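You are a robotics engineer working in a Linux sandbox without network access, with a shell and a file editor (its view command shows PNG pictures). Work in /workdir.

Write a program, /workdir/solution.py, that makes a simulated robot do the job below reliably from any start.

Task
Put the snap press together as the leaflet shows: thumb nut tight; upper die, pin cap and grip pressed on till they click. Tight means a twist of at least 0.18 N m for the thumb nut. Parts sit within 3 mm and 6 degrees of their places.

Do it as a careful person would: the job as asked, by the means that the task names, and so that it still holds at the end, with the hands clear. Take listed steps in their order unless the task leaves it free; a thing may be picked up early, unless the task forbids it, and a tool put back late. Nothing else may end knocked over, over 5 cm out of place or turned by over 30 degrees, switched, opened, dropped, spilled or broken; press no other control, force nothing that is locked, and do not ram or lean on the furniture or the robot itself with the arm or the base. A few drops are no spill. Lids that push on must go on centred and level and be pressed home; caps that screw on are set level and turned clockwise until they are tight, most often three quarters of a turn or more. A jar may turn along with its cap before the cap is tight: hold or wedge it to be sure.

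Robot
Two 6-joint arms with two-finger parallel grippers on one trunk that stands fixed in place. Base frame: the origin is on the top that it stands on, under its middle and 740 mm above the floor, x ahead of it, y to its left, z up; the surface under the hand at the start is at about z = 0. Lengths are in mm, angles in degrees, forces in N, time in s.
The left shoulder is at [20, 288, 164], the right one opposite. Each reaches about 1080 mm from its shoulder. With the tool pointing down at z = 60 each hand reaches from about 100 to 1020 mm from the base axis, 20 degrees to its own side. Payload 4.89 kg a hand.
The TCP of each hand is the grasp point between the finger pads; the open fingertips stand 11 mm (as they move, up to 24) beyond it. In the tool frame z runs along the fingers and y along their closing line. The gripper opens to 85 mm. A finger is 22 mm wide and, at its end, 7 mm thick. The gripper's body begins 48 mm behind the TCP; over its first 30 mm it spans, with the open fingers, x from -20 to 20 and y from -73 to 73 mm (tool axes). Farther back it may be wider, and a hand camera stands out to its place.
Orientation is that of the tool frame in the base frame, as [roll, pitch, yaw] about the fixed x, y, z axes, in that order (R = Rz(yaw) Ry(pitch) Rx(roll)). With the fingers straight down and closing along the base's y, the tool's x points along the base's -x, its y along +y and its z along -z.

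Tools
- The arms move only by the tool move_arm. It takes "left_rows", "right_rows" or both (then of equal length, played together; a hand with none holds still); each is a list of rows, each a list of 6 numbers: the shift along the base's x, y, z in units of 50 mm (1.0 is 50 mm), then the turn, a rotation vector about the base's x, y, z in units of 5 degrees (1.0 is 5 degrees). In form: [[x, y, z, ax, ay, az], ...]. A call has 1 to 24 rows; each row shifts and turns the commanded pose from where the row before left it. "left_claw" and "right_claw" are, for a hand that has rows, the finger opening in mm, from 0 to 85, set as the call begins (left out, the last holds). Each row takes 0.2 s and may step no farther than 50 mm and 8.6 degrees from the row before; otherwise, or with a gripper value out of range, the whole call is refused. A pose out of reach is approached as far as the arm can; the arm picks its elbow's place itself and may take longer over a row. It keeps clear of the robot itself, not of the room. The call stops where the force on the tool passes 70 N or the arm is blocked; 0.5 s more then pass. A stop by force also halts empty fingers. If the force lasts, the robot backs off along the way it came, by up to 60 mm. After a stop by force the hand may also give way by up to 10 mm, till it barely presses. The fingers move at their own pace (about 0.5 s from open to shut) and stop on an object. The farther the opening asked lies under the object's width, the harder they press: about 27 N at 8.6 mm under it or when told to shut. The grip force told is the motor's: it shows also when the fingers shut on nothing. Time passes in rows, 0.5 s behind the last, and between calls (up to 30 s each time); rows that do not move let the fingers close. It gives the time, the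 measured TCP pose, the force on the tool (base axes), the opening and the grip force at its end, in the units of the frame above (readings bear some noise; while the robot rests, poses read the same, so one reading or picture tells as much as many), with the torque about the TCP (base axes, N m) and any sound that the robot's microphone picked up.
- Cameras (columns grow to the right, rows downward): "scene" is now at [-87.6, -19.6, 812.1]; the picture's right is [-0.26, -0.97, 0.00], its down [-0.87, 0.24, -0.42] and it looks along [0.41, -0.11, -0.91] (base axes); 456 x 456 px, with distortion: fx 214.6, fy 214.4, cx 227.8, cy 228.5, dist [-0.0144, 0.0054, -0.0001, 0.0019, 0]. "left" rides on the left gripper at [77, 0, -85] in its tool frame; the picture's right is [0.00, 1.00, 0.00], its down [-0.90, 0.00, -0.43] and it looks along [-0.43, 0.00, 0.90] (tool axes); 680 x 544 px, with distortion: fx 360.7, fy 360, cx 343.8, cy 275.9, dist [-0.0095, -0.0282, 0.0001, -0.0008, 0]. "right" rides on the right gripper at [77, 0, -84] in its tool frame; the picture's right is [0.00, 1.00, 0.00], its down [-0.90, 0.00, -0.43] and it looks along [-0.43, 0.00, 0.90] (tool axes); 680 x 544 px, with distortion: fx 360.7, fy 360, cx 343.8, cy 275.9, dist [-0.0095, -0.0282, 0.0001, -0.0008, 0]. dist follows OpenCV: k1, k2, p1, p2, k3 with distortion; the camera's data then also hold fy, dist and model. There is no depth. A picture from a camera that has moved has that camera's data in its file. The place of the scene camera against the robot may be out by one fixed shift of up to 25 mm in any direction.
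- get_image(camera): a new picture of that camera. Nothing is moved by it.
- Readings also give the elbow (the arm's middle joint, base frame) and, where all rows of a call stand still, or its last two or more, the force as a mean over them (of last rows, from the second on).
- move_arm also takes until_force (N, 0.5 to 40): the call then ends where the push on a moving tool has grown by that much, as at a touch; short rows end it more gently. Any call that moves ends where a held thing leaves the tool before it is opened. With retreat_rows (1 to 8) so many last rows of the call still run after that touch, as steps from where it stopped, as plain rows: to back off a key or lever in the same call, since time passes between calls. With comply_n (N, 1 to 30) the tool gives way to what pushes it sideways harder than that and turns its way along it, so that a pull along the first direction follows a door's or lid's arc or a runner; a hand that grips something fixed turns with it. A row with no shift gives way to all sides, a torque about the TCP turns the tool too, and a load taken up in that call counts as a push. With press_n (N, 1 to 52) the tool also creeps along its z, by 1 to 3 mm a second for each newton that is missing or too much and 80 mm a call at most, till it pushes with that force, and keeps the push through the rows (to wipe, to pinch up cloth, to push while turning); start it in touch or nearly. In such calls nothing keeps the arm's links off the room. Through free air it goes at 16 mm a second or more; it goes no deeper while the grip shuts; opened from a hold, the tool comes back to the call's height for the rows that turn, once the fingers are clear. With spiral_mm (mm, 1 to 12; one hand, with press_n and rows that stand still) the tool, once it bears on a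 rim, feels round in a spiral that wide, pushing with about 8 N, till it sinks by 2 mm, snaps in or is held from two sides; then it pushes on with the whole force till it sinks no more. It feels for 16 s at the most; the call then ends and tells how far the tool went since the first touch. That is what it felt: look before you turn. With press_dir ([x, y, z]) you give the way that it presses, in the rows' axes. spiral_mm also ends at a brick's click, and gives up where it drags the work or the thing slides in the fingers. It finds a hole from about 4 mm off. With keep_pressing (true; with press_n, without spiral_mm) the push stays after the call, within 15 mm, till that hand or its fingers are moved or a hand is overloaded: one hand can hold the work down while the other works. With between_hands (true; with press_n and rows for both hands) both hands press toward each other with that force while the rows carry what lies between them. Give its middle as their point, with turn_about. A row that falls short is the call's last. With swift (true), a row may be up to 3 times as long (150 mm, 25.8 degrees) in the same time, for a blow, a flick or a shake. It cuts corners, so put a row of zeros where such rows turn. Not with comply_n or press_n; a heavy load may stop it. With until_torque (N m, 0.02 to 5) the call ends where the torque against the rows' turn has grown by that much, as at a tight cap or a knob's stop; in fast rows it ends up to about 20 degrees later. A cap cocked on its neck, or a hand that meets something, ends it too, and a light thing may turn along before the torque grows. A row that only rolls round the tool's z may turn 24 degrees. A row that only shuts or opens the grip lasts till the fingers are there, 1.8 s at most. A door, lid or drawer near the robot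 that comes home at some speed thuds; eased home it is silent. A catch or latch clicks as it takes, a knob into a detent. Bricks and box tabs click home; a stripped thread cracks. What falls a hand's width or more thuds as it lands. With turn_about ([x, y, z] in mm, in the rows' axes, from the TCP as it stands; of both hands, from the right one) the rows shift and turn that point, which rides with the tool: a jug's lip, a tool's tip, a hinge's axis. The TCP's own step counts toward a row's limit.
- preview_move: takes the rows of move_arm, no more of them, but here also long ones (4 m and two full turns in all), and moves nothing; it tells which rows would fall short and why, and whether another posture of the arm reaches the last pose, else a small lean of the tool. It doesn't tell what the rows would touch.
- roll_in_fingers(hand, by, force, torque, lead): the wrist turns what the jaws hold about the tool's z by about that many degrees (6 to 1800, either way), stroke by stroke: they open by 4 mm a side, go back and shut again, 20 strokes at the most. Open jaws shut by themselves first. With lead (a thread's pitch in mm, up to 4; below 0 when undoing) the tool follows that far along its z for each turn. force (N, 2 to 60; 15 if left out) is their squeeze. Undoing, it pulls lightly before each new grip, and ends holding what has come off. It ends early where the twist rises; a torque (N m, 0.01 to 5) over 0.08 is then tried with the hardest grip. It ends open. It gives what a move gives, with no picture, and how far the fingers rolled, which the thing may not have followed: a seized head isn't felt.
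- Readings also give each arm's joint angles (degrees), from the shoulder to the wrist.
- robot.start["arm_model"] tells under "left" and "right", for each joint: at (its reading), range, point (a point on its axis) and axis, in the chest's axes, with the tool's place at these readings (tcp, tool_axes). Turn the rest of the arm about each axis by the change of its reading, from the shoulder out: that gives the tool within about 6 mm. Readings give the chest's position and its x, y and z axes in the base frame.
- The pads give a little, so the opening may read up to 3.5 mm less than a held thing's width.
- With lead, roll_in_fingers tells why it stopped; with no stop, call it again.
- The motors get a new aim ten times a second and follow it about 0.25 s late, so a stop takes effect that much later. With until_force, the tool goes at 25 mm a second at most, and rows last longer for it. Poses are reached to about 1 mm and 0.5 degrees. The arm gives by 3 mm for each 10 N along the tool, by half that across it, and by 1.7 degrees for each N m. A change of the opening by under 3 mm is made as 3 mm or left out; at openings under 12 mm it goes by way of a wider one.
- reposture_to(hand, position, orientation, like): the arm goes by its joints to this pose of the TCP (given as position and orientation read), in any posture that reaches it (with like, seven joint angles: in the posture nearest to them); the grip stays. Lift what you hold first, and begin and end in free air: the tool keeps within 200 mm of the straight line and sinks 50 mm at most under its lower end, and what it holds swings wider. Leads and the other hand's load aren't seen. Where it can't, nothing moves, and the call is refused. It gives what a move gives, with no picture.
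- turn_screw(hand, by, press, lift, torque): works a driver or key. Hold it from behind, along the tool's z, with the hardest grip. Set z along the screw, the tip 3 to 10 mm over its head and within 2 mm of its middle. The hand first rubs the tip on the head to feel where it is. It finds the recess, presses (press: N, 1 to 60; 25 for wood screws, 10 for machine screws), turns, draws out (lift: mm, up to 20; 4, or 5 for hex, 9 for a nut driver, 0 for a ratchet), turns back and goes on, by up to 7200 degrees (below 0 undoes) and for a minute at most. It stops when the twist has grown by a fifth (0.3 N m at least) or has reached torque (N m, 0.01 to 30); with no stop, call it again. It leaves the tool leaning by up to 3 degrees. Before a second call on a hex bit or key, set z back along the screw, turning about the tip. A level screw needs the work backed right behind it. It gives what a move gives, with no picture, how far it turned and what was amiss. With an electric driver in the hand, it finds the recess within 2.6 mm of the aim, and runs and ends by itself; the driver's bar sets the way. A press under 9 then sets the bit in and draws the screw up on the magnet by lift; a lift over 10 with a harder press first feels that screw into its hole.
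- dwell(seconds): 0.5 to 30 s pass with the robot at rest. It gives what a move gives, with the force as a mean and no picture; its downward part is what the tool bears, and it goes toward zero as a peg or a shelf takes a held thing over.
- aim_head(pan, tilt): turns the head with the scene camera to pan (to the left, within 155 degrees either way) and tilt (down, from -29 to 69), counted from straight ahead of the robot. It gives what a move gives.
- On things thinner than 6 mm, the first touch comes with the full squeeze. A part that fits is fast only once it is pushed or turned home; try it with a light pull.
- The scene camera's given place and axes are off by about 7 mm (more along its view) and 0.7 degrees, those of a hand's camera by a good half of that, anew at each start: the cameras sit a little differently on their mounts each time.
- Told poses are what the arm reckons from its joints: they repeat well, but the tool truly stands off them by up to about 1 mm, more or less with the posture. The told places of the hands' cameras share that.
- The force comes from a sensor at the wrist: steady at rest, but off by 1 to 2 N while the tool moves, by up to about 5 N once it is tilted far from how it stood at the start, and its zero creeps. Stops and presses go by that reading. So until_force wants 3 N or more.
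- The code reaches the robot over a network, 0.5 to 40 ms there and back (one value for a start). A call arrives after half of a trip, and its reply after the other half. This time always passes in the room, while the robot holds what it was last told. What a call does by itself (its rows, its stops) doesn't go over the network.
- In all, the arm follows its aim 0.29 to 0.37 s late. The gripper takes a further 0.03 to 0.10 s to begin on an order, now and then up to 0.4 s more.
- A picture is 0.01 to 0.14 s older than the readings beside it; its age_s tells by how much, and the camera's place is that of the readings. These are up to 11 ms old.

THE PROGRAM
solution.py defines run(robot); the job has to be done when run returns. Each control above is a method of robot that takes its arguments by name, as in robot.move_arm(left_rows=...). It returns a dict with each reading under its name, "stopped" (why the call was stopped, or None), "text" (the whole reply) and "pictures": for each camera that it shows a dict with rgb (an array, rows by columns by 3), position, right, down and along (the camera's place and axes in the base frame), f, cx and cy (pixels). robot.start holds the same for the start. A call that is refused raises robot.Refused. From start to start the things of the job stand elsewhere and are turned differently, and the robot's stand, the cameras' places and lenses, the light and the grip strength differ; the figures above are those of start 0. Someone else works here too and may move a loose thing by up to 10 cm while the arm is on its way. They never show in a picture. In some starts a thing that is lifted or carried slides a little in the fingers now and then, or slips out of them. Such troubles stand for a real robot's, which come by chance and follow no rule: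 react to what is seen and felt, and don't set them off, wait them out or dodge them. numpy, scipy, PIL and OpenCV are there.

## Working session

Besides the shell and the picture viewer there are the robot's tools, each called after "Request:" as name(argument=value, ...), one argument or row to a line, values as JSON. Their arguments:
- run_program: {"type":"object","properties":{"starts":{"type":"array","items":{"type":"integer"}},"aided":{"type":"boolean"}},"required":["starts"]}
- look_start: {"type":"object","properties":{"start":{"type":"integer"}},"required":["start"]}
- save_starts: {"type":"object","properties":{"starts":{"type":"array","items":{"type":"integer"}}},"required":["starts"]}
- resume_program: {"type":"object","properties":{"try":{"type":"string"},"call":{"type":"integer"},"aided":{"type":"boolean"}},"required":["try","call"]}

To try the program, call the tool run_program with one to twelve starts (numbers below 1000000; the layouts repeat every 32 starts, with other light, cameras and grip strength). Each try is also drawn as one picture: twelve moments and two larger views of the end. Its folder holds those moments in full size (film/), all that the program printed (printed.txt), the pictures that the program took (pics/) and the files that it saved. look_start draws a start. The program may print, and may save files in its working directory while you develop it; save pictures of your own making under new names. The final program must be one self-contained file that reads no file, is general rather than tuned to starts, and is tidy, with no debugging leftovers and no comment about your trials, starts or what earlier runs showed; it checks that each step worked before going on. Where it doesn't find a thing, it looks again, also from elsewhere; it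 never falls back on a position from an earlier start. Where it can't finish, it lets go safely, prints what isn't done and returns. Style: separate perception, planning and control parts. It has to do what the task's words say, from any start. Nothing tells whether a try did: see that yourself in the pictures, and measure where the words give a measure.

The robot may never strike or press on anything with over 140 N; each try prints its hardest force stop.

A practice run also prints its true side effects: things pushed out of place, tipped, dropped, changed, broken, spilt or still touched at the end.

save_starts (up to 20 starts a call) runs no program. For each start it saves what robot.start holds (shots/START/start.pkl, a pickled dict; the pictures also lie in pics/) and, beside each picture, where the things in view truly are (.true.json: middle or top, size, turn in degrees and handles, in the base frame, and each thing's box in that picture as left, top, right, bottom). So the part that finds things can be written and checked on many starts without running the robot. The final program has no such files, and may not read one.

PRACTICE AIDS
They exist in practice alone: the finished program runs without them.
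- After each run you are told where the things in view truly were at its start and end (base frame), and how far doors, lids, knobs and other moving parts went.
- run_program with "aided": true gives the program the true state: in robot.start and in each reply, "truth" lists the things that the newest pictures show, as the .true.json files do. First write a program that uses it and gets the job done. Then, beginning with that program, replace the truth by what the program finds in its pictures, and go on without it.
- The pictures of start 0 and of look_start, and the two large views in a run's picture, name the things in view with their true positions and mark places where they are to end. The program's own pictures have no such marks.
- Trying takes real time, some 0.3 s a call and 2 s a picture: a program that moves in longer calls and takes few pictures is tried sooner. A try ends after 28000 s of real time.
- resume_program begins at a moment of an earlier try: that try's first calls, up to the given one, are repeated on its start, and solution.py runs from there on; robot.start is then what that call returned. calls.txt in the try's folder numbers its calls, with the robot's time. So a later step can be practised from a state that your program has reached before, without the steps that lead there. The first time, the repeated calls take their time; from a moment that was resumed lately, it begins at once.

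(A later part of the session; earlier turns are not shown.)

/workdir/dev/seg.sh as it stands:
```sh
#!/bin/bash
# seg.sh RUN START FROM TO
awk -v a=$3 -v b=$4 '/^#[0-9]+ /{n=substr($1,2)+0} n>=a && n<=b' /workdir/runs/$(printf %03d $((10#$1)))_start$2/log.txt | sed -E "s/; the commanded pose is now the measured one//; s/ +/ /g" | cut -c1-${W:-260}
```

```bash
cd /workdir; cat src/f_workshop.py src/e_control.py
```

```text
# =============================================================================
# The job
# =============================================================================

FOUND, SURE = 0.42, 0.55
PRESS_SHARPNESS = 0.3
LEAFLET_ZONE = Box((455, 800), (-700, 400), (0, 290)).solid
UNSEEN = LEAFLET_ZONE + Box((120, 460), (-700, 700), (0, 110)).solid


class Workshop:
    """What is known of the bench, and the two hands that look at it and move over it."""

    def __init__(self, robot):
        readings = dict(robot.start)
        self.hands = {side: Hand(robot, side, readings) for side in SIDES}
        self.things = {}
        self.mounted = []
        self.misses = collections.Counter()
        self.ruled_out = collections.defaultdict(list)
        self.clutter = UNSEEN

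    @property
    def known(self):
        for hand in self.hands.values():
            if hand.load:
                hand.load.pose = hand.pose @ hand.held
        return list(self.things.values())

    @property
    def press(self):
        return self.things["press"]

    @property
    def boards(self):
        return [self.things[name] for name in ("small board", "lever board") if name in self.things]

    @property
    def loose(self):
        return [thing for thing in self.known if thing.name in PARTS and thing.name not in self.mounted]

    @property
    def bench_ends(self):
        return BENCH_ENDS.solids.moved(shift(0, self.press.pose[1, 3], 0)) if "press" in self.things else Solids()

    def on_press(self, pose):
        """A pose as told in the frame of the press."""
        return inverse(self.press.pose) @ pose

    def move_press(self, pose, but=None):
        """Notes a new pose of the press, and with it of all that is mounted on it."""
        move = pose @ inverse(self.press.pose)
        for name in {"press", "press board", *self.mounted} - {but}:
            self.things[name].pose = move @ self.things[name].pose

    def next_part(self):
        return next((name for name in PARTS if name not in self.mounted), None)

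    def other(self, hand):
        return next(other for other in self.hands.values() if other is not hand)

    def nearest_hand(self, point):
        return self.hands["left" if point[1] > self.press.pose[1, 3] else "right"]

    def obstacles(self, *without):
        things = solids_of(thing for thing in self.known if thing not in without)
        return ROOM.solids + self.bench_ends + self.clutter + things

    def lasting_obstacles(self, hand, *without):
        """What is in a hand's way even when the other one has made room."""
        other = self.other(hand)
        return self.obstacles(*without) + arm_solids(other.side, self.parking(other), FULL_OPENING)

    def stopovers(self, thing):
        return stopovers(thing, self.press, self.boards, self.obstacles(thing))

    def space(self, hand, opening=None):
        other = self.other(hand)
        obstacles = self.obstacles(hand.load) + arm_solids(other.side, other.pose, other.opening)
        load = placed(hand.held, hand.load.model.balls) if hand.load else Shape.balls
        return Space(hand.side, obstacles, hand.opening if opening is None else opening, load=load)

    # --- Moving

    def withdraw(self, hand):
        """Takes a hand straight out into free air; where it meets something, it goes back and tries another way."""
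        start = hand.pose
        out = self.space(hand).way_out(start)
        if out is start:
            return
        for goal in (out, shift(0, 0, 20) @ start @ shift(0, 0, -30), start @ shift(0, 0, -30), shift(0, 0, 30) @ start):
            if goal is not None:
                hand.aim = hand.pose
                if not hand.feel(goal):
                    return
                hand.line(start, 5)
        raise Trouble(f"the {hand.side} hand is caught")

    def parking(self, hand):
        """The tool pose at which a hand is out of the other one's way."""
        return shift(500, self.press.pose[1, 3] + 430 * SIDES[hand.side], 400) @ leaning(180, 0)

    def crosses(self, hand, goal, opening):
        """Takes a hand through free air, its fingers no wider apart than need be; tells whether there was a way."""
        if opening < hand.opening - 1 and self.space(hand, opening).hand_gap(hand.pose) > AMPLE_GAP:
            hand.rest(1, opening)
        if not any(map(hand.follow, self.space(hand).routes(hand.pose, goal))):
            return False
        if abs(opening - hand.opening) > 1 and not hand.load:
            hand.rest(1, opening)
        return True

    def goes(self, hand, goal, claw=None):
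        """Takes a hand to a pose, or to the free air straight before it; tells whether there was a way."""
        other, opening = self.other(hand), hand.opening if claw is None else claw
        beside = Space(hand.side, arm_solids(other.side, other.pose, other.opening), opening)
        end, joints = self.space(hand, opening).way_out(goal), arm_joints(hand.side, goal, LIMP)
        if end is None or joints is None or beside.gap(joints) < 4:
            return False
        self.withdraw(hand)
        return self.crosses(hand, end, opening)

    def park(self, hand):
        """Takes a hand out of the way; if the other one bars it, that one goes first."""
        if not self.goes(hand, self.parking(hand)):
            self.goes(self.other(hand), self.parking(self.other(hand)))
            self.travel(hand, self.parking(hand), give_way=False)

    def travel(self, hand, goal, claw=None, give_way=True):
        """Takes a hand to a pose, or to the free air straight before it; the other hand may have to give way."""
        if self.goes(hand, goal, claw):
            return
        if not give_way:
            raise Trouble(f"the {hand.side} arm finds no free way")
        self.park(self.other(hand))
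        self.travel(hand, goal, claw, give_way=False)

    # --- Looking

    def look(self, hand):
        picture = hand.picture()
        grippers = [Thing(each.side, hand_model(round(each.opening), each is not hand), each.pose)
                    for each in self.hands.values()]
        return View(picture, hand.camera, grippers, Thing("pads", pad_model(hand.opening), hand.pose))

    def look_from(self, hand, choices, keep_off=Solids()):
        """A view from the first of these tool poses that the hand can get to, in a list."""
        space = Space(hand.side, self.space(hand).obstacles + keep_off, FULL_OPENING)
        for pose in itertools.islice(filter(space.admits, choices), 4):
            if self.crosses(hand, pose, FULL_OPENING):
                return [self.look(hand)]
        return []

    def look_towards(self, hand, target, distance, heading, tilt):
        """A view of a place from about this distance and direction, in a list."""
        self.withdraw(hand)
        changes = sorted(itertools.product((0, 40), (0, -15, 15, -30, 30), (0, -10, 10)), key=np.linalg.norm)
        return self.look_from(hand, (viewpoint(target, *np.add((distance, heading, tilt), change))
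                                     for change in changes))

    def look_at(self, hand, thing, eyes=(), distances=(170, 230), tilts=(40, 25), keep_off=Solids()):
        """The view of a thing that adds most to those from these places, in a list."""
        self.withdraw(hand)
        other = self.other(hand)
        blockers = (solids_of(each for each in self.known if each.name != thing.name).grown(-1) + self.clutter
                    + arm_solids(other.side, other.pose, other.opening))
        return self.look_from(hand, viewpoints(hand.side, hand.pose, thing, blockers, eyes, distances, tilts), keep_off)

    def sweep(self, hand):
        """Views of the hand's half of the bench."""
        side = SIDES[hand.side]
        target = self.press.pose[:3, 3] + (0, 280 * side, 10)
        self.park(self.other(hand))
        return self.look_towards(hand, target, 330, 0, 30) + self.look_towards(hand, target, 330, 90 * side, 25)

    def circle(self, hand):
        """Views of the press from three sides."""
        target = self.press.pose[:3, 3] + 100 * UP
        return [view for distance, heading, tilt in ((270, 20, 20), (250, 80, 50), (250, 140, 35))
                for view in self.look_towards(hand, target, distance, -heading * SIDES[hand.side], tilt)]

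    def add(self, name, model, views, region, upright_only=False, merit=FOUND):
        """Searches views for a thing, and keeps it if it is found."""
        tried = self.homes(name) + [thing.pose for thing in self.known if thing.name == name]
        results = search(Thing(name, model, SAME), views, self.known, region, upright_only, tried)
        if results and results[0][0] > merit:
            self.things[name] = results[0][1]
        return name in self.things

    def find_press(self):
        views = []
        for ahead, aside, tilt in ((330, 240, 0), (300, 170, 15), (380, 280, 0)):
            for side, hand in self.hands.items():
                views += self.look_towards(hand, (ahead, aside * SIDES[side], 0), 440, 0, tilt)
            if self.add("press", PRESS, views, ((200, 480), (-300, 300), (PRESS.centre[2],) * 2), True):
                self.things["press board"] = Thing("press board", PRESS_BOARD, self.press.pose)
                return views
        raise Trouble("the press is not to be seen")

    def survey(self):
        """Finds the press, learns how the cameras sit, and takes stock of the bench."""
        self.things, self.clutter = {}, UNSEEN
        for hand in self.hands.values():
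            hand.aim = hand.pose
            hand.line(shift(0, 0, 350 - hand.pose[2, 3]) @ hand.pose, 40)
        views, close = self.find_press(), []
        for hand in self.hands.values():
            views += self.sweep(hand)
            close += self.circle(hand)
        calibrate(self.press, close, self.known)
        self.things["press board"].pose = self.press.pose
        for view in views:
            view.refresh()
        self.take_stock(views + close)

    def look_round(self):
        """Looks anew at the press and the bench."""
        views, close = [], []
        for hand in self.hands.values():
            views += self.sweep(hand)
            close += self.circle(hand)
        self.track_press(close, self.hands["right"])
        self.take_stock(views + close)

    def take_stock(self, views):
        """Finds the leaflet, the boards, the loose parts and what else is in the way."""
        middle = self.press.pose[1, 3]
        at_home = [name for name in NESTED
                   if name not in self.mounted and (name not in self.things or self.is_at_home(self.things[name]))]
        for name, model, ahead in (("leaflet", LEAFLET, (450, 650)), ("small board", SMALL_BOARD, (220, 460)),
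                                   ("lever board", LEVER_BOARD, (220, 460))):
            self.add(name, model, views, (ahead, (middle - 420, middle + 420), (model.centre[2],) * 2), True, 0.48)
        self.things.update({name: Thing(name, MODELS[name], home) for name in at_home for home in self.homes(name)})
        for name in sorted(PARTS, key=lambda name: (MODELS[name].colour == "wire", -MODELS[name].radius)):
            if name not in self.mounted and not (name in at_home and name in self.things):
                self.add(name, MODELS[name], views, ((150, 490), (middle - 500, middle + 450), (8, 44)))
        self.clutter = heaps(views, self.known)
        if "leaflet" not in self.things:
            self.clutter += LEAFLET_ZONE

    def track_press(self, views, hand):
        """Corrects the pose of the press as the arm of the first view reckons; if it is gone, this hand seeks it."""
        press = self.press.at(shift(*self.press.pose[:2, 3], 0) @ turn(0, 0, rotation_vector(self.press.pose)[2]))
        seen = sightings(press, views, self.known)
        fit(seen, [(press, (3, 3, 0.7, 0.1, 0.1, 1.5))] + [(view, BETWEEN_ARMS) for view in views[1:]],
            (10, 6, 4, 3, 2))
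        if sharpness(seen) > PRESS_SHARPNESS:
            self.move_press(press.pose)
            return
        x, y, z = press.centre
        views = [view for heading in (0, -60 * SIDES[hand.side])
                 for view in self.look_towards(hand, (x, y, z), 400, heading, 25)]
        others = [thing for thing in self.known if thing.name not in ("press board", *self.mounted)]
        for merit, found in search(press, views, others, ((x - 130, x + 130), (y - 130, y + 130), (z, z)), True)[:1]:
            if merit > FOUND:
                self.move_press(found.pose)
        raise Trouble("the press has been moved")

    def check_press(self):
        """Has a free hand make sure, from well away, that the press is where it is thought to be."""
        for hand in self.hands.values():
            if not hand.load and (views := self.look_at(hand, self.press, distances=(300, 360), tilts=(35, 20))):
                self.track_press(views, hand)
                return

    def guesses(self, name, views):
        """Yields places to look for a part at: where it was, round about in these views, then anywhere."""
        thing, middle = Thing(name, MODELS[name], SAME), self.press.pose[1, 3]
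        if name in self.things:
            thing = self.things.pop(name)
            thing.pose = landed(thing, self.obstacles())
            yield thing
            x, y, _ = thing.centre
            around = (x - 130, x + 130), (y - 130, y + 130), (8, 44)
            yield from candidates(search(thing, views, self.known, around, ruled_out=self.ruled_out[name]), 1)
        first = self.nearest_hand(thing.centre)
        views = []
        for hand in (first, self.other(first)):
            views += self.sweep(hand) + self.circle(hand)
            everywhere = (0, 720), (middle - 640, middle + 640), (8, 44)
            certain = [other for other in self.known if other not in self.loose or self.is_at_home(other)]
            results = search(thing, views, certain, everywhere, tried=self.homes(name), ruled_out=self.ruled_out[name])
            yield from candidates(results, 3)

    def homes(self, name):
        """The pose of a part on its board, in a list, if it has a place there."""
        board, home = HOMES.get(name, (None, None))
        return [self.things[board].pose @ home] if board in self.things else []

    def is_at_home(self, thing):
        return any(thing.is_near(home, 7, 10) for home in self.homes(thing.name))

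    def rivals(self, thing):
        """The other loose parts that are believed to be where this one is."""
        return [other for other in self.loose if np.linalg.norm(other.centre - thing.centre) < 12]

    def least_merit(self, thing):
        """Grey parts have many look-alikes, so they have to show better, till they have been missed a few times."""
        doubtful = thing.model.colour == "grey" and not self.is_at_home(thing)
        return FOUND + doubtful * 0.03 * max(3 - self.misses[thing.name], 0)

    def finds(self, name):
        """Yields (merit, thing, views) for what looks like a part from close by; stops when one is sure."""
        seen = []
        for guess in self.guesses(name, seen):
            self.ruled_out[name].append(guess)
            for again in (False, True):
                views = self.close_ups(guess)
                seen += views
                if len(views) < 2:
                    break
                region = [(middle - reach, middle + reach) for middle, reach in zip(guess.centre, (20, 20, 12))]
                known = [other for other in self.known if other not in self.rivals(guess)]
                merit, guess = search(guess, views, known, region, tried=[guess.pose, *self.homes(name)])[0]
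                if merit < 0.3:
                    break
                if merit > self.least_merit(guess):
                    yield merit, guess, views
                    if merit > SURE or self.is_at_home(guess) or (again and guess.model.is_round):
                        return

    def locate(self, name):
        """Finds a loose part afresh; gives the views that show it.

        After a miss it turns to other places, and after the next one it begins anew.
        """
        last = {name: self.things[name]} if name in self.things else {}
        if self.misses[name] % 2 == 0:
            self.ruled_out[name].clear()
        for _, thing, views in by_score(self.finds(name), 1):
            for rival in self.rivals(thing):
                del self.things[rival.name]
            self.things[name] = thing
            self.clutter = self.clutter.without(thing.balls, 15)
            self.ruled_out[name].clear()
            return views
        self.things.update(last)
        self.misses[name] += 1
        raise Trouble(f"the {name} is not to be found")

    def close_ups(self, guess):
        """Two views of where a part is thought to be; they also correct the pose of the board that it is on."""
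        self.things[guess.name], views = guess, []
        first = self.nearest_hand(guess.centre)
        for hand in (first, first, self.other(first), self.other(first)):
            if len(views) < 2:
                views += self.look_at(hand, guess, [view.eye for view in views],
                                      (170, 230) if guess.model.radius < 50 else (210, 260))
        for board in self.boards:
            if np.linalg.norm(board.centre - guess.centre) < board.model.radius + 30:
                fit(sightings(board, views, self.known), [(board, (1, 1, 0, 0, 0, 0.5))])
        del self.things[guess.name]
        return views


# =============================================================================
# Control
# =============================================================================

def fits_a_row(a, b):
    return np.linalg.norm((b - a)[:3, 3]) < 46 and np.linalg.norm(rotation_vector(b @ inverse(a))) < 8.4


def rows_through(poses):
    return np.round([[*(b - a)[:3, 3] / 50, *rotation_vector(b @ inverse(a)) / 5]
                     for a, b in zip(poses, poses[1:])], 5).tolist()


def drive(ways, claws=None, **options):
    """Runs hands through their poses, a row for each; tells whether a touch that was asked for ended it."""
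    leader = next(iter(ways))
    for first in range(0, len(ways[leader]), 24):
        parts = {hand: poses[first:first + 24] for hand, poses in ways.items()}
        call = {hand.side + "_rows": rows_through([hand.aim] + part) for hand, part in parts.items()}
        call.update({hand.side + "_claw": float(np.clip(claw, 0, FULL_OPENING))
                     for hand, claw in (claws or {}).items() if claw is not None})
        reply = leader.robot.move_arm(**call, **options)
        leader.readings.update(reply)
        stop = reply["stopped"]
        for hand, part in parts.items():
            hand.aim = part[-1]
            hand.clicks += any(sound in str(reply.get("heard")) for sound in ("click", "snap"))
            short = f"{hand.side} hand out of reach" in reply["text"]
            if short and not stop and hand.strays(3):
                stop = "fell short of its aim"
            if short or stop or "press_n" in options:
                hand.aim = hand.pose
        if stop and "left the tool" in stop:
            raise Trouble("the part has slipped out of the fingers")
        if stop and "asked" not in stop and "spiral_mm" not in options:
            raise Trouble(f"the {leader.side} arm {stop}")
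        if stop:
            return True
    return False


class Hand:
    """One arm with its gripper and camera.

    aim is the pose that the arm is being told to keep; in contact it lies
    beyond the measured pose by as much as the arm gives.  load is the thing in
    the fingers, handle where they hold it, and held its pose in the tool frame.
    """

    def __init__(self, robot, side, readings):
        self.robot, self.side, self.readings = robot, side, readings
        self.camera = Camera()
        self.aim = self.pose
        self.load, self.handle, self.held = None, None, SAME
        self.clicks = 0

    @property
    def pose(self):
        pose = shift(*self.readings[self.side + "_position"])
        pose[:3, :3] = Rotation.from_euler("xyz", self.readings[self.side + "_orientation"], degrees=True).as_matrix()
        return pose

    @property
    def opening(self):
        return float(np.clip(self.readings[self.side + "_opening"], 0, FULL_OPENING + 1))

    @property
    def force(self):
        return np.array(self.readings[self.side + "_contact_force"], float)

    @property
    def twist(self):
        """The torque on the tool about the vertical, in N m."""
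        return self.readings[self.side + "_wrist_torque"][2]

    @property
    def holds(self):
        """Whether the fingers are as far apart as their load is wide."""
        return abs(self.opening - self.handle.width) < 3.5

    def carrying(self, pose):
        """The tool pose that puts the load at this pose."""
        return pose @ inverse(self.held)

    def picture(self):
        self.rest(1)
        return self.robot.get_image(camera=self.side)["pictures"][self.side]

    def play(self, poses, claw=None, **options):
        return drive({self: poses}, {self: claw}, **options)

    def line(self, goal, step=25.0, **options):
        """Moves straight to a pose, by so many mm a row."""
        count = max(np.linalg.norm(goal[:3, 3] - self.aim[:3, 3]) / step,
                    np.linalg.norm(rotation_vector(goal @ inverse(self.aim))) / min(7, 2 * step), 0.5)
        return self.play([between(self.aim, goal, share) for share in spread(0, 1, 1 / count)[1:]], **options)

    def feel(self, goal, force=8):
        """Moves slowly to a pose; tells whether it met something on the way."""
        behind = self.force @ unit((goal - self.aim)[:3, 3])
        return self.line(goal, 5, until_force=force + float(np.clip(behind - 3, 0, 25)))

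    def creep(self, goal):
        """Moves slowly to a pose, on a way that should be free."""
        if self.feel(goal):
            raise Trouble(f"the {self.side} hand touched something on its way")

    def relax(self):
        """Gives way to whatever the hand is pushing or pulling on."""
        for _ in range(4):
            self.aim = self.pose
            self.rest(3)
            if np.linalg.norm(self.force) < 10:
                return
            self.line(shift(*5 * unit(self.force)) @ self.pose, 3)

    def rest(self, rows=2, claw=None):
        """Stands still, so that the fingers finish moving and the force is a mean."""
        self.play([self.aim] * rows, claw)

    def strays(self, by):
        """Whether the measured pose is off the aim by more than so many mm or degrees."""
        error = inverse(self.aim) @ self.pose
        return max(np.linalg.norm(error[:3, 3]), np.linalg.norm(rotation_vector(error))) > by

    def settle(self, goal):
        """In free air: brings the measured pose to a goal.

        The arm doesn't follow very small steps, so it comes anew from a little way off.
        """
        for _ in range(3):
            if np.allclose(self.aim, goal) and not self.strays(0.5):
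                break
            if self.strays(0.5):
                self.aim = between(self.aim, self.pose, 1 if self.strays(1.2) else 0.6)
            self.play([between(self.aim, goal, 0.5) @ shift(0, 0, -1.5), goal @ shift(0, 0, -1.5), goal, goal])

    def grip(self):
        """Shuts the fingers and waits till they have stopped."""
        self.rest(1, claw=0)
        for _ in range(3):
            if self.readings[self.side + "_grip_force"] > 15:
                break
            self.rest(2)

    def follow(self, postures):
        """Travels through postures that were planned from where the arm stands; tells whether the robot would."""
        if self.strays(1.2):
            self.aim = self.pose
        poses = [self.aim]
        for a, b in zip(postures, postures[1:]):
            for count in range(1, 200) if np.any(a != b) else ():
                leg = [arm_chain(self.side, a + (b - a) * step / count)[0] for step in range(1, count + 1)]
                if all(map(fits_a_row, poses[-1:] + leg, leg)):
                    poses += leg + leg[-1:]
                    break
        poses = poses[1:-1] or poses
        rows = rows_through([self.aim] + poses[::-math.ceil(len(poses) / 24)][::-1])
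        if "fall short" in self.robot.preview_move(**{self.side + "_rows": rows})["text"]:
            return False
        self.play(poses)
        return True
```

```bash
cd /workdir; cat src/d_planning.py
```

```text
# =============================================================================
# Planning
# =============================================================================

TRAVEL_GAP = 14.0
FREE_GAP = 22.0
LEAST_GAP, AMPLE_GAP = 1.2, 3.0
LIFT = 32.0
PICK_PLAY, RELEASE_PLAY = 11, 8
JOINT_LEVERS = np.array([800, 900, 700, 400, 320, 130]) * math.pi / 180
EASY_JOINTS = np.array([20, 0, 100, 100, 90, 0])
LIMP = 12.0
DICE = np.random.default_rng(0)


def arm_solids(side, pose, opening):
    """An arm with its hand as an obstacle for the other one."""
    links = arm_chain(side, arm_joints(side, pose, LIMP))[1]
    rods = [Rod(a - unit(b - a) * radius * 0.8, b + unit(b - a) * radius * 0.8, radius).solid for a, b, radius in links]
    return Solids.union(rods).moved(SAME, -12) + hand_model(round(opening)).solids.moved(pose, -3)


@functools.lru_cache(maxsize=None)
def hand_balls(opening, play=0):
    """The skin of the hand, with a margin that grows with the distance from the fingertips.

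    With play, it takes in the fingers both at the opening and so much wider.
    """
    balls = hand_model(opening + play).balls.copy()
    if play:
        tip = fingertip(opening)
        balls = np.vstack([balls] + [Box((-11, 11), (y, y), (tip - 37.5, tip), grid=4.5).balls
                                     for y in (-opening / 2, opening / 2)])
    balls[:, 3] += np.clip(-balls[:, 2] / 20, 0, 4)
    return balls


class Space:
    """The room that one arm has among a set of obstacles."""

    def __init__(self, side, obstacles, opening, play=0, load=Shape.balls):
        """load holds the balls, in the tool frame, of a part that is carried."""
        self.side, self.obstacles = side, obstacles
        self.balls = np.vstack([hand_balls(round(opening), play), load])

    def hand_gap(self, pose, cap=30.0):
        return self.obstacles.clearance(placed(pose, self.balls), cap)

    def arm_gap(self, joints, cap=30.0):
        """The gap of the links; it also shrinks as the arm folds up so far that the robot would refuse."""
        pose, links = arm_chain(self.side, joints)
        chains = [rod_balls(*link) for link in links]
        gap = self.obstacles.clearance(np.vstack(chains[1:] + [chains[0][3:]]), cap)
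        hand = placed(pose, np.array([(0, 0, -120, 45), (0, 0, -60, 70), (0, 0, 0, 50), (80, 0, -100, 28)]))
        for moving, fixed, least in ((hand, chains[0], 25), (np.vstack(chains[4:]), chains[0], 14),
                                     (hand, chains[2], 8)):
            apart = np.linalg.norm(moving[:, None, :3] - fixed[None, :, :3], axis=2) - moving[:, 3:] - fixed[:, 3]
            gap = min(gap, TRAVEL_GAP + 3 * (apart.min() - least))
        return gap

    def gap(self, joints, cap=30.0):
        return min(self.hand_gap(arm_chain(self.side, joints)[0], cap), self.arm_gap(joints, cap))

    def admits_arm(self, pose):
        joints = arm_joints(self.side, pose)
        return joints is not None and self.arm_gap(joints, TRAVEL_GAP + 1) > TRAVEL_GAP

    def admits(self, pose):
        """Whether the tool at this pose is in reach and in free air."""
        return self.admits_arm(pose) and self.hand_gap(pose) > TRAVEL_GAP

    def way_out(self, pose, wanted=FREE_GAP):
        """The pose in free air to which the roomiest straight way leads from this one, or None."""
        gap = self.hand_gap(pose)
        if gap >= wanted:
            return pose
        back = -pose[:3, 2]
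        level = unit(back * (1, 1, 0))
        best, least_cost = None, math.inf
        for way in map(unit, (back, UP, back + UP, level, level + back, (0, -1, 0), (0, 1, 0), (-1, 0, 0), (1, 0, 0),
                              (0, -2, 1))):
            cost = 0.0
            for gone in range(5, 160, 5):
                there = shift(*gone * way) @ pose
                room = self.hand_gap(there)
                cost += 1 / max(room, 0.5) ** 2
                if room < np.clip(gap, -2, 2) - 0.5 - (FREE_GAP - wanted) / 7 or cost >= 0.9 * least_cost:
                    break
                if room >= wanted:
                    if self.admits_arm(there):
                        best, least_cost = there, cost
                    break
        return self.way_out(pose, wanted - 7) if best is None and wanted > TRAVEL_GAP else best

    def _is_free(self, a, b):
        """Whether a straight move of the joints keeps its distance, as far as its ends allow."""
        length, gap_a, gap_b = np.linalg.norm((b - a) * JOINT_LEVERS) + 1e-6, self.gap(a), self.gap(b)
        gone = 0.0
        while gone < length:
            need = min(TRAVEL_GAP, gap_a - 1 + 0.05 * gone, gap_b - 1 + 0.05 * (length - gone))
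            gap = self.gap(a + (b - a) * gone / length, 70)
            if gap < need:
                return False
            gone += max(5.0, gap - need / 2)
        return True

    def _leads_on(self, a, b):
        """Whether the arm can go straight on to a posture that is in free air, or at least roomier."""
        return self.gap(b) > min(TRAVEL_GAP + 2, self.gap(a) + 1) and self._is_free(a, b)

    def _stand_offs(self, joints):
        """Paths that lead from a posture by lifting or drawing back the tool."""
        pose = arm_chain(self.side, joints)[0]
        postures = (arm_joints(self.side, shift(0, 0, up) @ pose @ shift(0, 0, -back), 4) for up, back in
                    ((50, 0), (0, 50), (60, 50), (0, 110), (130, 0), (120, 80), (220, 0), (220, 60)))
        return [[joints]] + [[joints, posture] for posture in postures
                             if posture is not None and self._leads_on(joints, posture)]

    def _joined(self, heads, tails):
        """Grows two sets of paths at random till they meet; gives the whole path, or None."""
        def nearest(paths, posture):
            return min(paths, key=lambda path: np.linalg.norm((path[-1] - posture) * JOINT_LEVERS))

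        for _ in range(700):
            own, others = sorted((heads, tails), key=lambda paths: len(paths) * DICE.random())
            a, b = (paths[DICE.integers(len(paths))][-1] for paths in (own, others))
            aim = np.clip(a + (b - a) * DICE.random() ** 2 + DICE.normal(0, 160, 6) / JOINT_LEVERS, *JOINT_RANGE.T)
            path = nearest(own, aim)
            via = path[-1] + (aim - path[-1]) * DICE.choice((0.15, 0.4, 1))
            if self._leads_on(path[-1], via):
                own.append(path + [via])
                if self._is_free(via, nearest(others, via)[-1]):
                    return nearest(heads, via) + nearest(tails, via)[::-1]
        return None

    def _shortened(self, path):
        if len(path) < 2:
            return path
        skip = next(k for k in range(len(path) - 1, 0, -1) if k == 1 or self._is_free(path[0], path[k]))
        return path[:1] + self._shortened(path[skip:])

    def routes(self, start, goal):
        """Yields a few lists of postures that lead clear of everything from one tool pose to another."""
        first, last = arm_joints(self.side, start, LIMP), arm_joints(self.side, goal, 4)
        if first is None or last is None or self.gap(last) < AMPLE_GAP:
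            return
        if self._is_free(first, last):
            yield [first, last]
        heads, tails = self._stand_offs(first), self._stand_offs(last)
        pairs = sorted(itertools.product(heads, tails),
                       key=lambda pair: np.abs(np.diff(pair[0] + pair[1][::-1], axis=0)).max(1).sum())
        yield from itertools.islice((head + tail[::-1] for head, tail in pairs if self._is_free(head[-1], tail[-1])), 2)
        if path := self._joined(heads, tails):
            yield self._shortened(path)


def strain(side, pose):
    """How far from an easy posture the arm is at a tool pose; infinite if it is out of reach."""
    joints = arm_joints(side, pose)
    if joints is None:
        return math.inf
    spare = np.abs(JOINT_RANGE - joints[:, None]).min()
    return float((((joints - EASY_JOINTS) / (150, 150, 150, 130, 80, 250)) ** 2).sum() + ramp(spare, 20, 0))


def viewpoint(target, distance, heading, tilt, roll=180):
    """The tool pose from which the hand's camera sees a target well clear of the fingers."""
    return (shift(*target) @ leaning(heading, tilt, roll) @ shift(0, 0, -distance)
            @ turn(0, 15, 0) @ shift(*-CAMERA_PLACE))


def viewpoints(side, start, thing, blockers, eyes, distances, tilts):
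    """Tool poses for a look at a thing, the best first.

    A good one shows much of it, from another side than the eyes that have seen
    it already, and is near the pose at which the tool starts.
    """
    now = arm_joints(side, start, LIMP)
    rated = []
    for distance, tilt, heading, roll in itertools.product(distances, tilts, range(0, 360, 15), (180, 0)):
        pose = viewpoint(thing.centre, distance, heading, tilt, roll)
        joints = arm_joints(side, pose)
        if joints is None:
            continue
        eye = carry(pose, CAMERA_PLACE)
        points = carry(thing.pose, thing.model.outline(carry(inverse(thing.pose), eye))[:, :3])
        shown = 1 - blockers.in_line(thing.centre, eye, thing.model.radius).hide(points, eye).mean()
        novelty = min([math.sin(math.radians(angle_between(eye - thing.centre, other - thing.centre)))
                       for other in eyes], default=1)
        worth = shown * min(novelty, 0.9) * distances[0] / distance
        rated.append((worth - 0.0012 * np.abs(joints - now).max() - 0.03 * strain(side, pose), pose))
    return [pose for _, pose in by_score(rated, len(rated))]


def grasps_on(model, handle):
    """The ways to take a part by one handle, as (quality, tool pose in the handle's frame)."""
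    tip, hand = fingertip(handle.width), hand_model(round(handle.width + 4))
    first, last = handle.span
    line = np.outer(np.arange(first + 0.25, last, 0.5), UP)
    skin, centre = placed(inverse(handle.frame), model.balls), carry(inverse(handle.frame), model.centre)
    heights = spread(first - 3, last + 6, max(min(2.5, model.radius / 8), (last - first) / 6))
    slants, found = [slant for slant in range(0, 151, 5) if slant % 10 == 0 or abs(slant - handle.slant) == 5], {}
    for slant, height, depth in itertools.product(slants, heights, (-3.5, -2, 0, 1.5, 3, 5.5, 8, 11, 15)):
        grasp = shift(0, 0, height) @ leaning(0, slant) @ shift(0, 0, depth + handle.depth - tip)
        across, _, along = carry(inverse(grasp), line).T
        insets = np.minimum(10 - np.abs(across), tip - 1 - handle.depth - along)
        on_pad = (insets > 0) & (along > tip - 30 + handle.depth)
        length = 0.5 * on_pad.sum()
        if (length >= 4 and hand.solids.clearance(placed(inverse(grasp), skin), 1) > 0
                and model.solids.clearance(placed(handle.frame @ grasp @ shift(0, 0, 2), hand.balls), 1) > 0):
            leverage = 0 if model.is_round else abs(line[on_pad, 2].mean() - centre[2])
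            flaws = (handle.flaw + abs(slant - handle.slant) / 120 + 0.01 * abs(across[on_pad].mean())
                     + 0.004 * depth + 0.012 * leverage)
            quality = min(length / min(last - first, 18), 1) + 0.6 * min(insets[on_pad].max() / 7, 1) - flaws
            found[slant, round(grasp[0, 3]), round(grasp[2, 3])] = quality, grasp
    return found.values()


@dataclass(frozen=True, eq=False)
class Grasp:
    """A way to hold a part: poses are the tool's on the part, one for each turn that a round part allows."""
    quality: float
    handle: Handle
    poses: np.ndarray


@functools.lru_cache(maxsize=1)
def grasps(name):
    """The ways to hold a part, the best first."""
    model, found = MODELS[name], []
    for handle in PARTS[name].handles:
        for (quality, hold), roll in itertools.product(grasps_on(model, handle), (SAME, turn(0, 0, 180))):
            poses = handle.frame @ spins(name) @ hold @ roll
            found += [Grasp(quality, handle, alike) for alike in ([poses] if model.is_round else poses[:, None])]
    return sorted(found, key=lambda grasp: -grasp.quality)


@functools.lru_cache(maxsize=None)
def spins(name):
    """The turns about its handle that make no difference to the fingers."""
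    return np.array([turn(0, 0, angle) for angle in range(0, 360, 10 if MODELS[name].is_round else 180)])


def best_stance(space, choices, passes):
    """Of some tool poses, the roomiest and easiest one as (score, index), or None.

    passes are the shifts of that pose through which the tool has to get as well.
    """
    hopeful = np.flatnonzero(choices[:, 2, 3] - TOOL_LENGTH * choices[:, 2, 2] > 60)
    for balls, reach in ((space.balls[space.balls[:, 2] > 15][::2], 40), (space.balls[::9], 200)):
        if not len(hopeful):
            return None
        points = balls[:, :3] @ choices[hopeful, :3, :3].transpose(0, 2, 1) + choices[hopeful, None, :3, 3]
        close = space.obstacles.near(choices[:, :3, 3].mean(0), reach + np.ptp(choices[:, :3, 3], axis=0).max() / 2)
        gaps = close.distances(points.reshape(-1, 3)).min(0, initial=99).reshape(-1, len(balls)) - balls[:, 3]
        hopeful = hopeful[gaps.min(1) >= LEAST_GAP]
    best = None
    for effort, index in sorted((0.15 * strain(space.side, choices[index]), index) for index in hopeful):
        if effort == math.inf or (best is not None and best[0] >= 1 - effort):
            break
        stops = [way @ choices[index] for way in (SAME, *passes)]
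        gaps = list(itertools.takewhile(lambda gap: gap >= LEAST_GAP,
                                        (space.hand_gap(stop, AMPLE_GAP) for stop in stops)))
        if len(gaps) < len(stops):
            continue
        score = 0.5 + 0.25 * (min(gaps) + np.mean(gaps)) / AMPLE_GAP - effort
        if (best is None or score > best[0]) and all(map(space.admits_arm, (stops[0], stops[-1]))):
            score -= 0.15 * (1 - space.arm_gap(arm_joints(space.side, stops[0]), 50) / 50)
            best = max(best or (score, index), (score, index))
    return best


def as_gripped(model, handle, held):
    """The pose of a part in the tool frame, once the pads have squared and centred it."""
    frame = held @ handle.frame
    middle = carry(frame, (0, 0, np.clip(carry(inverse(frame), (0, 0, 17))[2], *handle.span)))
    across = frame[:3, 1] * np.sign(frame[1, 1])
    if model.is_round:
        across = unit(np.array([0, 1, 0]) - frame[1, 2] * frame[:3, 2])
    squared = turn(*unit(cross(across, (0, 1, 0))) * angle_between(across, (0, 1, 0)))
    return shift(middle[0], 0, middle[2]) @ squared @ shift(*-middle) @ held


@dataclass(frozen=True)
class Place:
    """Where a part is to go.

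    seat is its pose on the host, and entry leads from there, in the host's
    axes, to where the part is still clear of the host.  helpers tells, for
    each hand that may bring the part, what room the other one needs there.
    """
    host: Thing
    seat: np.ndarray
    entry: np.ndarray
    helpers: dict = field(default_factory=lambda: {side: Solids() for side in SIDES})

    @property
    def pose(self):
        return self.host.pose @ self.seat

    @property
    def poised(self):
        return self.host.pose @ shift(*self.entry) @ self.seat

    @property
    def way(self):
        """The direction in which the part goes in."""
        return -unit(self.host.pose[:3, :3] @ self.entry)

    def at(self, pose):
        return replace(self, seat=inverse(self.host.pose) @ pose)

    def way_back(self, thing):
        """The shift that frees a part: back along its way in if it has got part of that way, else upward."""
        back = (self.poised - thing.pose)[:3, 3]
        on_way = np.linalg.norm(cross(back, self.way)) < 2.5 and 0 < -back @ self.way < np.linalg.norm(self.entry) + 3
        return self.way * (back @ self.way) if on_way else LIFT * UP


def plan_seat(name, side, handle, held, place, obstacles):
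    """Of the turns that a part may have at its place, the best as it is held: (score, place), or None."""
    if side not in place.helpers:
        return None
    seats = place.pose @ (spins(name) if MODELS[name].is_round else SAME[None])
    way_in = [shift(*share * place.host.pose[:3, :3] @ place.entry) for share in (0.5, 1)]
    space = Space(side, obstacles + place.helpers[side], handle.width, RELEASE_PLAY)
    stance = best_stance(space, seats @ inverse(held), way_in)
    return stance and (stance[0], place.at(seats[stance[1]]))


def takings(name, side, pose, obstacles):
    """A function that gives the best stance for taking a part at this pose with a grasp."""
    spaces = {handle: Space(side, obstacles, handle.width, PICK_PLAY) for handle in PARTS[name].handles}
    return functools.cache(lambda grasp: best_stance(spaces[grasp.handle], pose @ grasp.poses, [shift(0, 0, LIFT)]))


def settings(name, side, place, obstacles):
    """A function that gives the best stance for setting a part at this place with a grasp."""
    return functools.cache(lambda grasp: plan_seat(
        name, side, grasp.handle, as_gripped(MODELS[name], grasp.handle, inverse(grasp.poses[0])), place, obstacles))


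def best_grasp(name, first, second, is_fit):
    """The grasp that is best for two such functions and passes a last test, or None."""
    best, best_score = None, -math.inf
    for grasp in grasps(name):
        if grasp.quality + 1.75 < best_score:
            break
        if first(grasp) and grasp.quality + first(grasp)[0] + 0.9 > best_score and second(grasp):
            score = grasp.quality + first(grasp)[0] + second(grasp)[0]
            if score > best_score and is_fit(grasp):
                best, best_score = grasp, score
    return best


@dataclass(frozen=True)
class Stopover(Place):
    """A place to lay a part down at; rest is its pose when it has been let go and lies flat."""
    rest: np.ndarray = None


def stopovers(thing, press, boards, obstacles):
    """Yields places on the boards, then on the bench, where there is room to lay a part down."""
    def lying(lean):
        part = thing.at(turn(0, 90, 0) if thing.model.is_round else turn(*lean * thing.model.length_axis))
        return shift(*-part.centre[:2], 1.5 - part.balls[:, 2].min()) @ part.pose

    areas = [(board, (-70, 70), ys, BOARD_TOP) for board in boards for ys in ((0, 60), (-60, 0))]
    areas += [(press, (-100, 120), (150 * side, 480 * side), 0) for side in (1, -1)]
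    areas.sort(key=lambda area: np.linalg.norm(carry(area[0].pose, (0, np.mean(area[2]), 0)) - thing.centre))
    for host, xs, ys, level in sorted(areas, key=lambda area: area[0] is press):
        tall = obstacles.above(level + 2)
        spots = np.array(list(itertools.product(spread(*xs, 10), spread(*ys, 10), [level])))
        room = np.minimum(tall.distances(carry(host.pose, spots)).min(0), thing.model.radius + 40)
        spot = spots[(room - 0.02 * np.linalg.norm(carry(host.pose, spots) - thing.centre, axis=1)).argmax()]
        for yaw in (90, 45, 135, 270, 315, 225, 0, 180):
            frame = shift(*spot) @ turn(0, 0, yaw)
            rest = host.pose @ frame @ lying(0)
            if tall.clearance(thing.at(rest).balls) > 8:
                for lean in (0,) if thing.model.is_round else (0, -LEAN, LEAN, 55):
                    yield Stopover(host, frame @ lying(lean), 8 * UP, rest=rest)


def landed(thing, obstacles):
    """The pose of a thing when it has come straight down on what is under it."""
    pose = thing.pose
    while (gap := obstacles.clearance(thing.at(pose).balls)) > 5:
        pose = shift(0, 0, -gap) @ pose
    return pose


def rested(thing, obstacles):
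    """The pose of a thing when it is set exactly on what it is close above."""
    gap = obstacles.clearance(thing.balls)
    return shift(0, 0, -gap) @ thing.pose if abs(gap) < 2 else thing.pose


def plan_move(thing, place, spots, obstacles):
    """The side, handle, tool pose on the part and goal for the next move of a part, or None.

    obstacles holds what is in the way of each arm, the better placed one first.
    The goal is the place asked for or, if no grasp serves both for taking and
    for setting the part, one of the spots from which one does.
    """
    name, ground = thing.name, obstacles["left"]
    take = {side: takings(name, side, rested(thing, ground), solids) for side, solids in obstacles.items()}
    mount = {side: settings(name, side, place, solids) for side, solids in obstacles.items()}

    def move(side, grasp, goal):
        return side, grasp.handle, grasp.poses[take[side](grasp)[1]], goal

    def gets_at(side, grasp):
        space = Space(side, obstacles[side], grasp.handle.width + PICK_PLAY)
        return space.way_out(thing.pose @ grasp.poses[take[side](grasp)[1]]) is not None

    @functools.cache
    def gets_there(side, grasp):
        held = as_gripped(thing.model, grasp.handle, inverse(grasp.poses[0]))
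        space = Space(side, obstacles[side], grasp.handle.width, load=placed(held, thing.model.balls))
        before = space.way_out(mount[side](grasp)[1].poised @ inverse(held))
        return before is not None and space.admits(before)

    def leads_on(spot, side):
        retake = takings(name, side, rested(thing.at(spot.rest), ground), obstacles[side])
        return any(mount[side](grasp) and retake(grasp) and gets_there(side, grasp) for grasp in grasps(name))

    for side in obstacles:
        grasp = best_grasp(name, mount[side], take[side], lambda each: gets_there(side, each) and gets_at(side, each))
        if grasp:
            return move(side, grasp, place)
    for spot, side in itertools.product(spots, obstacles):
        grasp = best_grasp(name, take[side], settings(name, side, spot, obstacles[side]),
                           functools.partial(gets_at, side))
        if grasp and any(leads_on(spot, other) for other in obstacles):
            return move(side, grasp, spot)
    return None


BRACE_LEAD = 7.0


def braces(side, point, push, obstacles):
    """Yields tool poses just short of where the shut fingertips push on a point, the best first."""
    space, tips = Space(side, obstacles, 0), np.array([(x, y, fingertip(0)) for x in (-8, 8) for y in (-5, 5)])
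    rated = []
    for slant, heading, roll in itertools.product((0, 20, 35, 50, 65), range(0, 360, 30), (0, 90, 180, 270)):
        pose = pointing(-push) @ leaning(heading, slant, roll)
        depths = carry(pose, tips) @ push
        foremost = carry(pose, tips[depths > depths.max() - 0.5].mean(0))
        pose = shift(*point - foremost - BRACE_LEAD * push) @ pose
        rated.append((-slant / 150 - 0.15 * strain(side, pose), pose))
    for _, pose in by_score(rated, len(rated)):
        if space.admits_arm(pose) and space.hand_gap(pose) > 4 and space.admits(pose @ shift(0, 0, -25)):
            yield pose


STROKE_STEP = 7


def plan_stroke(side, seat, obstacles):
    """The tool poses of the longest clockwise stroke that a hand can make with the thumb nut."""
    space = Space(side, obstacles, KNURL.width, RELEASE_PLAY)
    best = []
    for slant, roll in itertools.product((25, 35), (0, 180)):
        hold = shift(0, 0, 9 + slant / 8) @ leaning(0, slant, roll) @ shift(0, 0, 5 - fingertip(KNURL.width))
        poses = [seat @ turn(0, 0, -angle) @ hold for angle in range(-119, 120, STROKE_STEP)]
        for free, stroke in itertools.groupby(poses, lambda pose: space.hand_gap(pose, 4) > 2.5
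                                              and space.admits_arm(pose)):
            best = max(best, list(stroke) if free else [], key=len)
    return best
```

```bash
cd /workdir; W=240 dev/seg.sh 047 193 735 819; ls runs/047_start193 runs/047_start193/film
```

```text
#745 t1258 inspect [0.0, 0.42, 0.53] off [0.6 0.99 0.87] pin cap c[351.77 10.67 180.33] ax[1. 0.02 0.06] err[-0.23 -0.33 0.33] tilt 90
#745 t1258 DONE pin cap
#745 t1258 == state pin cap done
#756 t1272 search 0.70 lever grip c[ 252.09 -448.71 11.91] ax[-0.86 0.51 0.01] err[ 0.09 -1.71 -0.09] tilt 89 6s
#756 t1272 plan right w23 to seat tip r3.2 h34.6 pick h-168 t14 camup 23s
#761 t1307 follow 0.61 d[-0.78 -0.66 0.21] lever grip c[ 251.32 -449.36 12.12] ax[-0.85 0.53 0.01] err[-0.68 -2.36 0.12] tilt 89
#767 t1315 follow 0.51 d[-0.12 0.04 0.27] lever grip c[ 251.19 -449.32 12.39] ax[-0.85 0.53 0.01] err[-0.81 -2.32 0.39] tilt 89
#771 t1321 picked lever grip opening 22.2 cpu 1s
#771 t1321 == state picked lever grip
#789 t1360 press [0.39, 0.54, 0.53] [329.49 -20.74 -0.1 0.01 0. 0.74] [329.0, -21.0, 98.0]
#789 t1360 gauge 0.60 h-122 t40 camup views 3 d[0.28 0.25 0.25] r[ 0.19 0.07 -1.76] slack [0. 0. 0.] [-0.29 0.32 -0.16] [-0.22 -1.01 -0.09] lever grip c[ 328.7 -186.36 221.8 ] ax[ 0.04 -0.91 0.41] err[-0.3 -0.36 -0.2 ] tilt 66 | host [ 0.7 
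#796 t1372 [move_arm] {'until_force': 3} l:p[332.6 48.4 181.6] F[ 1. 8.6 -2.2] T[-0.31 0.05 0.16] o0.0 g25.6 stop=stopped in row 9 (left hand): ASKED 
#797 t1377 [move_arm] {'until_force': 6} r:p[ 337.7 -124.1 214.6] F[ 1. -2.9 -0.2] T[ 0.16 0.1 -0.15] o22.2 g31.7 stop=stopped in row 23 (right hand): ASKED 
#797 t1377 slide left 1.38 F[ 1. -2.9 -0.2] off [-0.38 -1.3 0.47 -0.22 0.12 0.14]
#803 t1384 [move_arm] {} l:p[332.7 48.9 182.8] F[ 0.5 18.9 -2.3] T[-0.36 0.05 0.04] o0.0 g24.9 r:p[ 337.7 -122.8 212.9] F[ 0. -14.3 1.8] T[-0.04 0.16 -0.03] o22.2 g32.1 stop= {'heard': 'snap'}
#812 t1393 inspect [0.7, 0.68] off [-0.42 -1.26 -0.59] lever grip c[ 330.59 -138.05 198.89] ax[ 0.01 -0.91 0.42] err[-0.41 -0.05 -0.11] tilt 65
#812 t1393 DONE lever grip
#812 t1393 == state lever grip done
#818 t1403 MOUNTED 11
#819 t1403 VERDICT press [329.0, -21.0, 98.0] -90.0 {'guide': 1.0, 'b nut': 0.3, 'r die': 1.0, 'shing': 1.1, 'pring': 0.0, 'ram': 1.0, 'lever': 1.8, 't pin': 0.5, 'n cap': 0.5, ' grip': 3.6}
#819 t1403 end
runs/047_start193:
calls.txt
film
film.png
log.txt
pics
printed.txt
shots.pkl
solution.py
state101.pkl
state126.pkl
state278.pkl
state302.pkl
state328.pkl
state350.pkl
state374.pkl
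state395.pkl
state422.pkl
state445.pkl
state472.pkl
state499.pkl
state529.pkl
state54.pkl
state571.pkl
state595.pkl
state623.pkl
state652.pkl
state678.pkl
state705.pkl
state745.pkl
state771.pkl
state78.pkl
state812.pkl
tiles0.jpg
tiles1.jpg
tiles2.jpg
tiles3.jpg
tiles4.jpg

runs/047_start193/film:
00_0s.png
01_38s.png
02_114s.png
03_163s.png
04_244s.png
05_342s.png
06_529s.png
07_731s.png
08_960s.png
09_1130s.png
10_1322s.png
11_1403s.png
```

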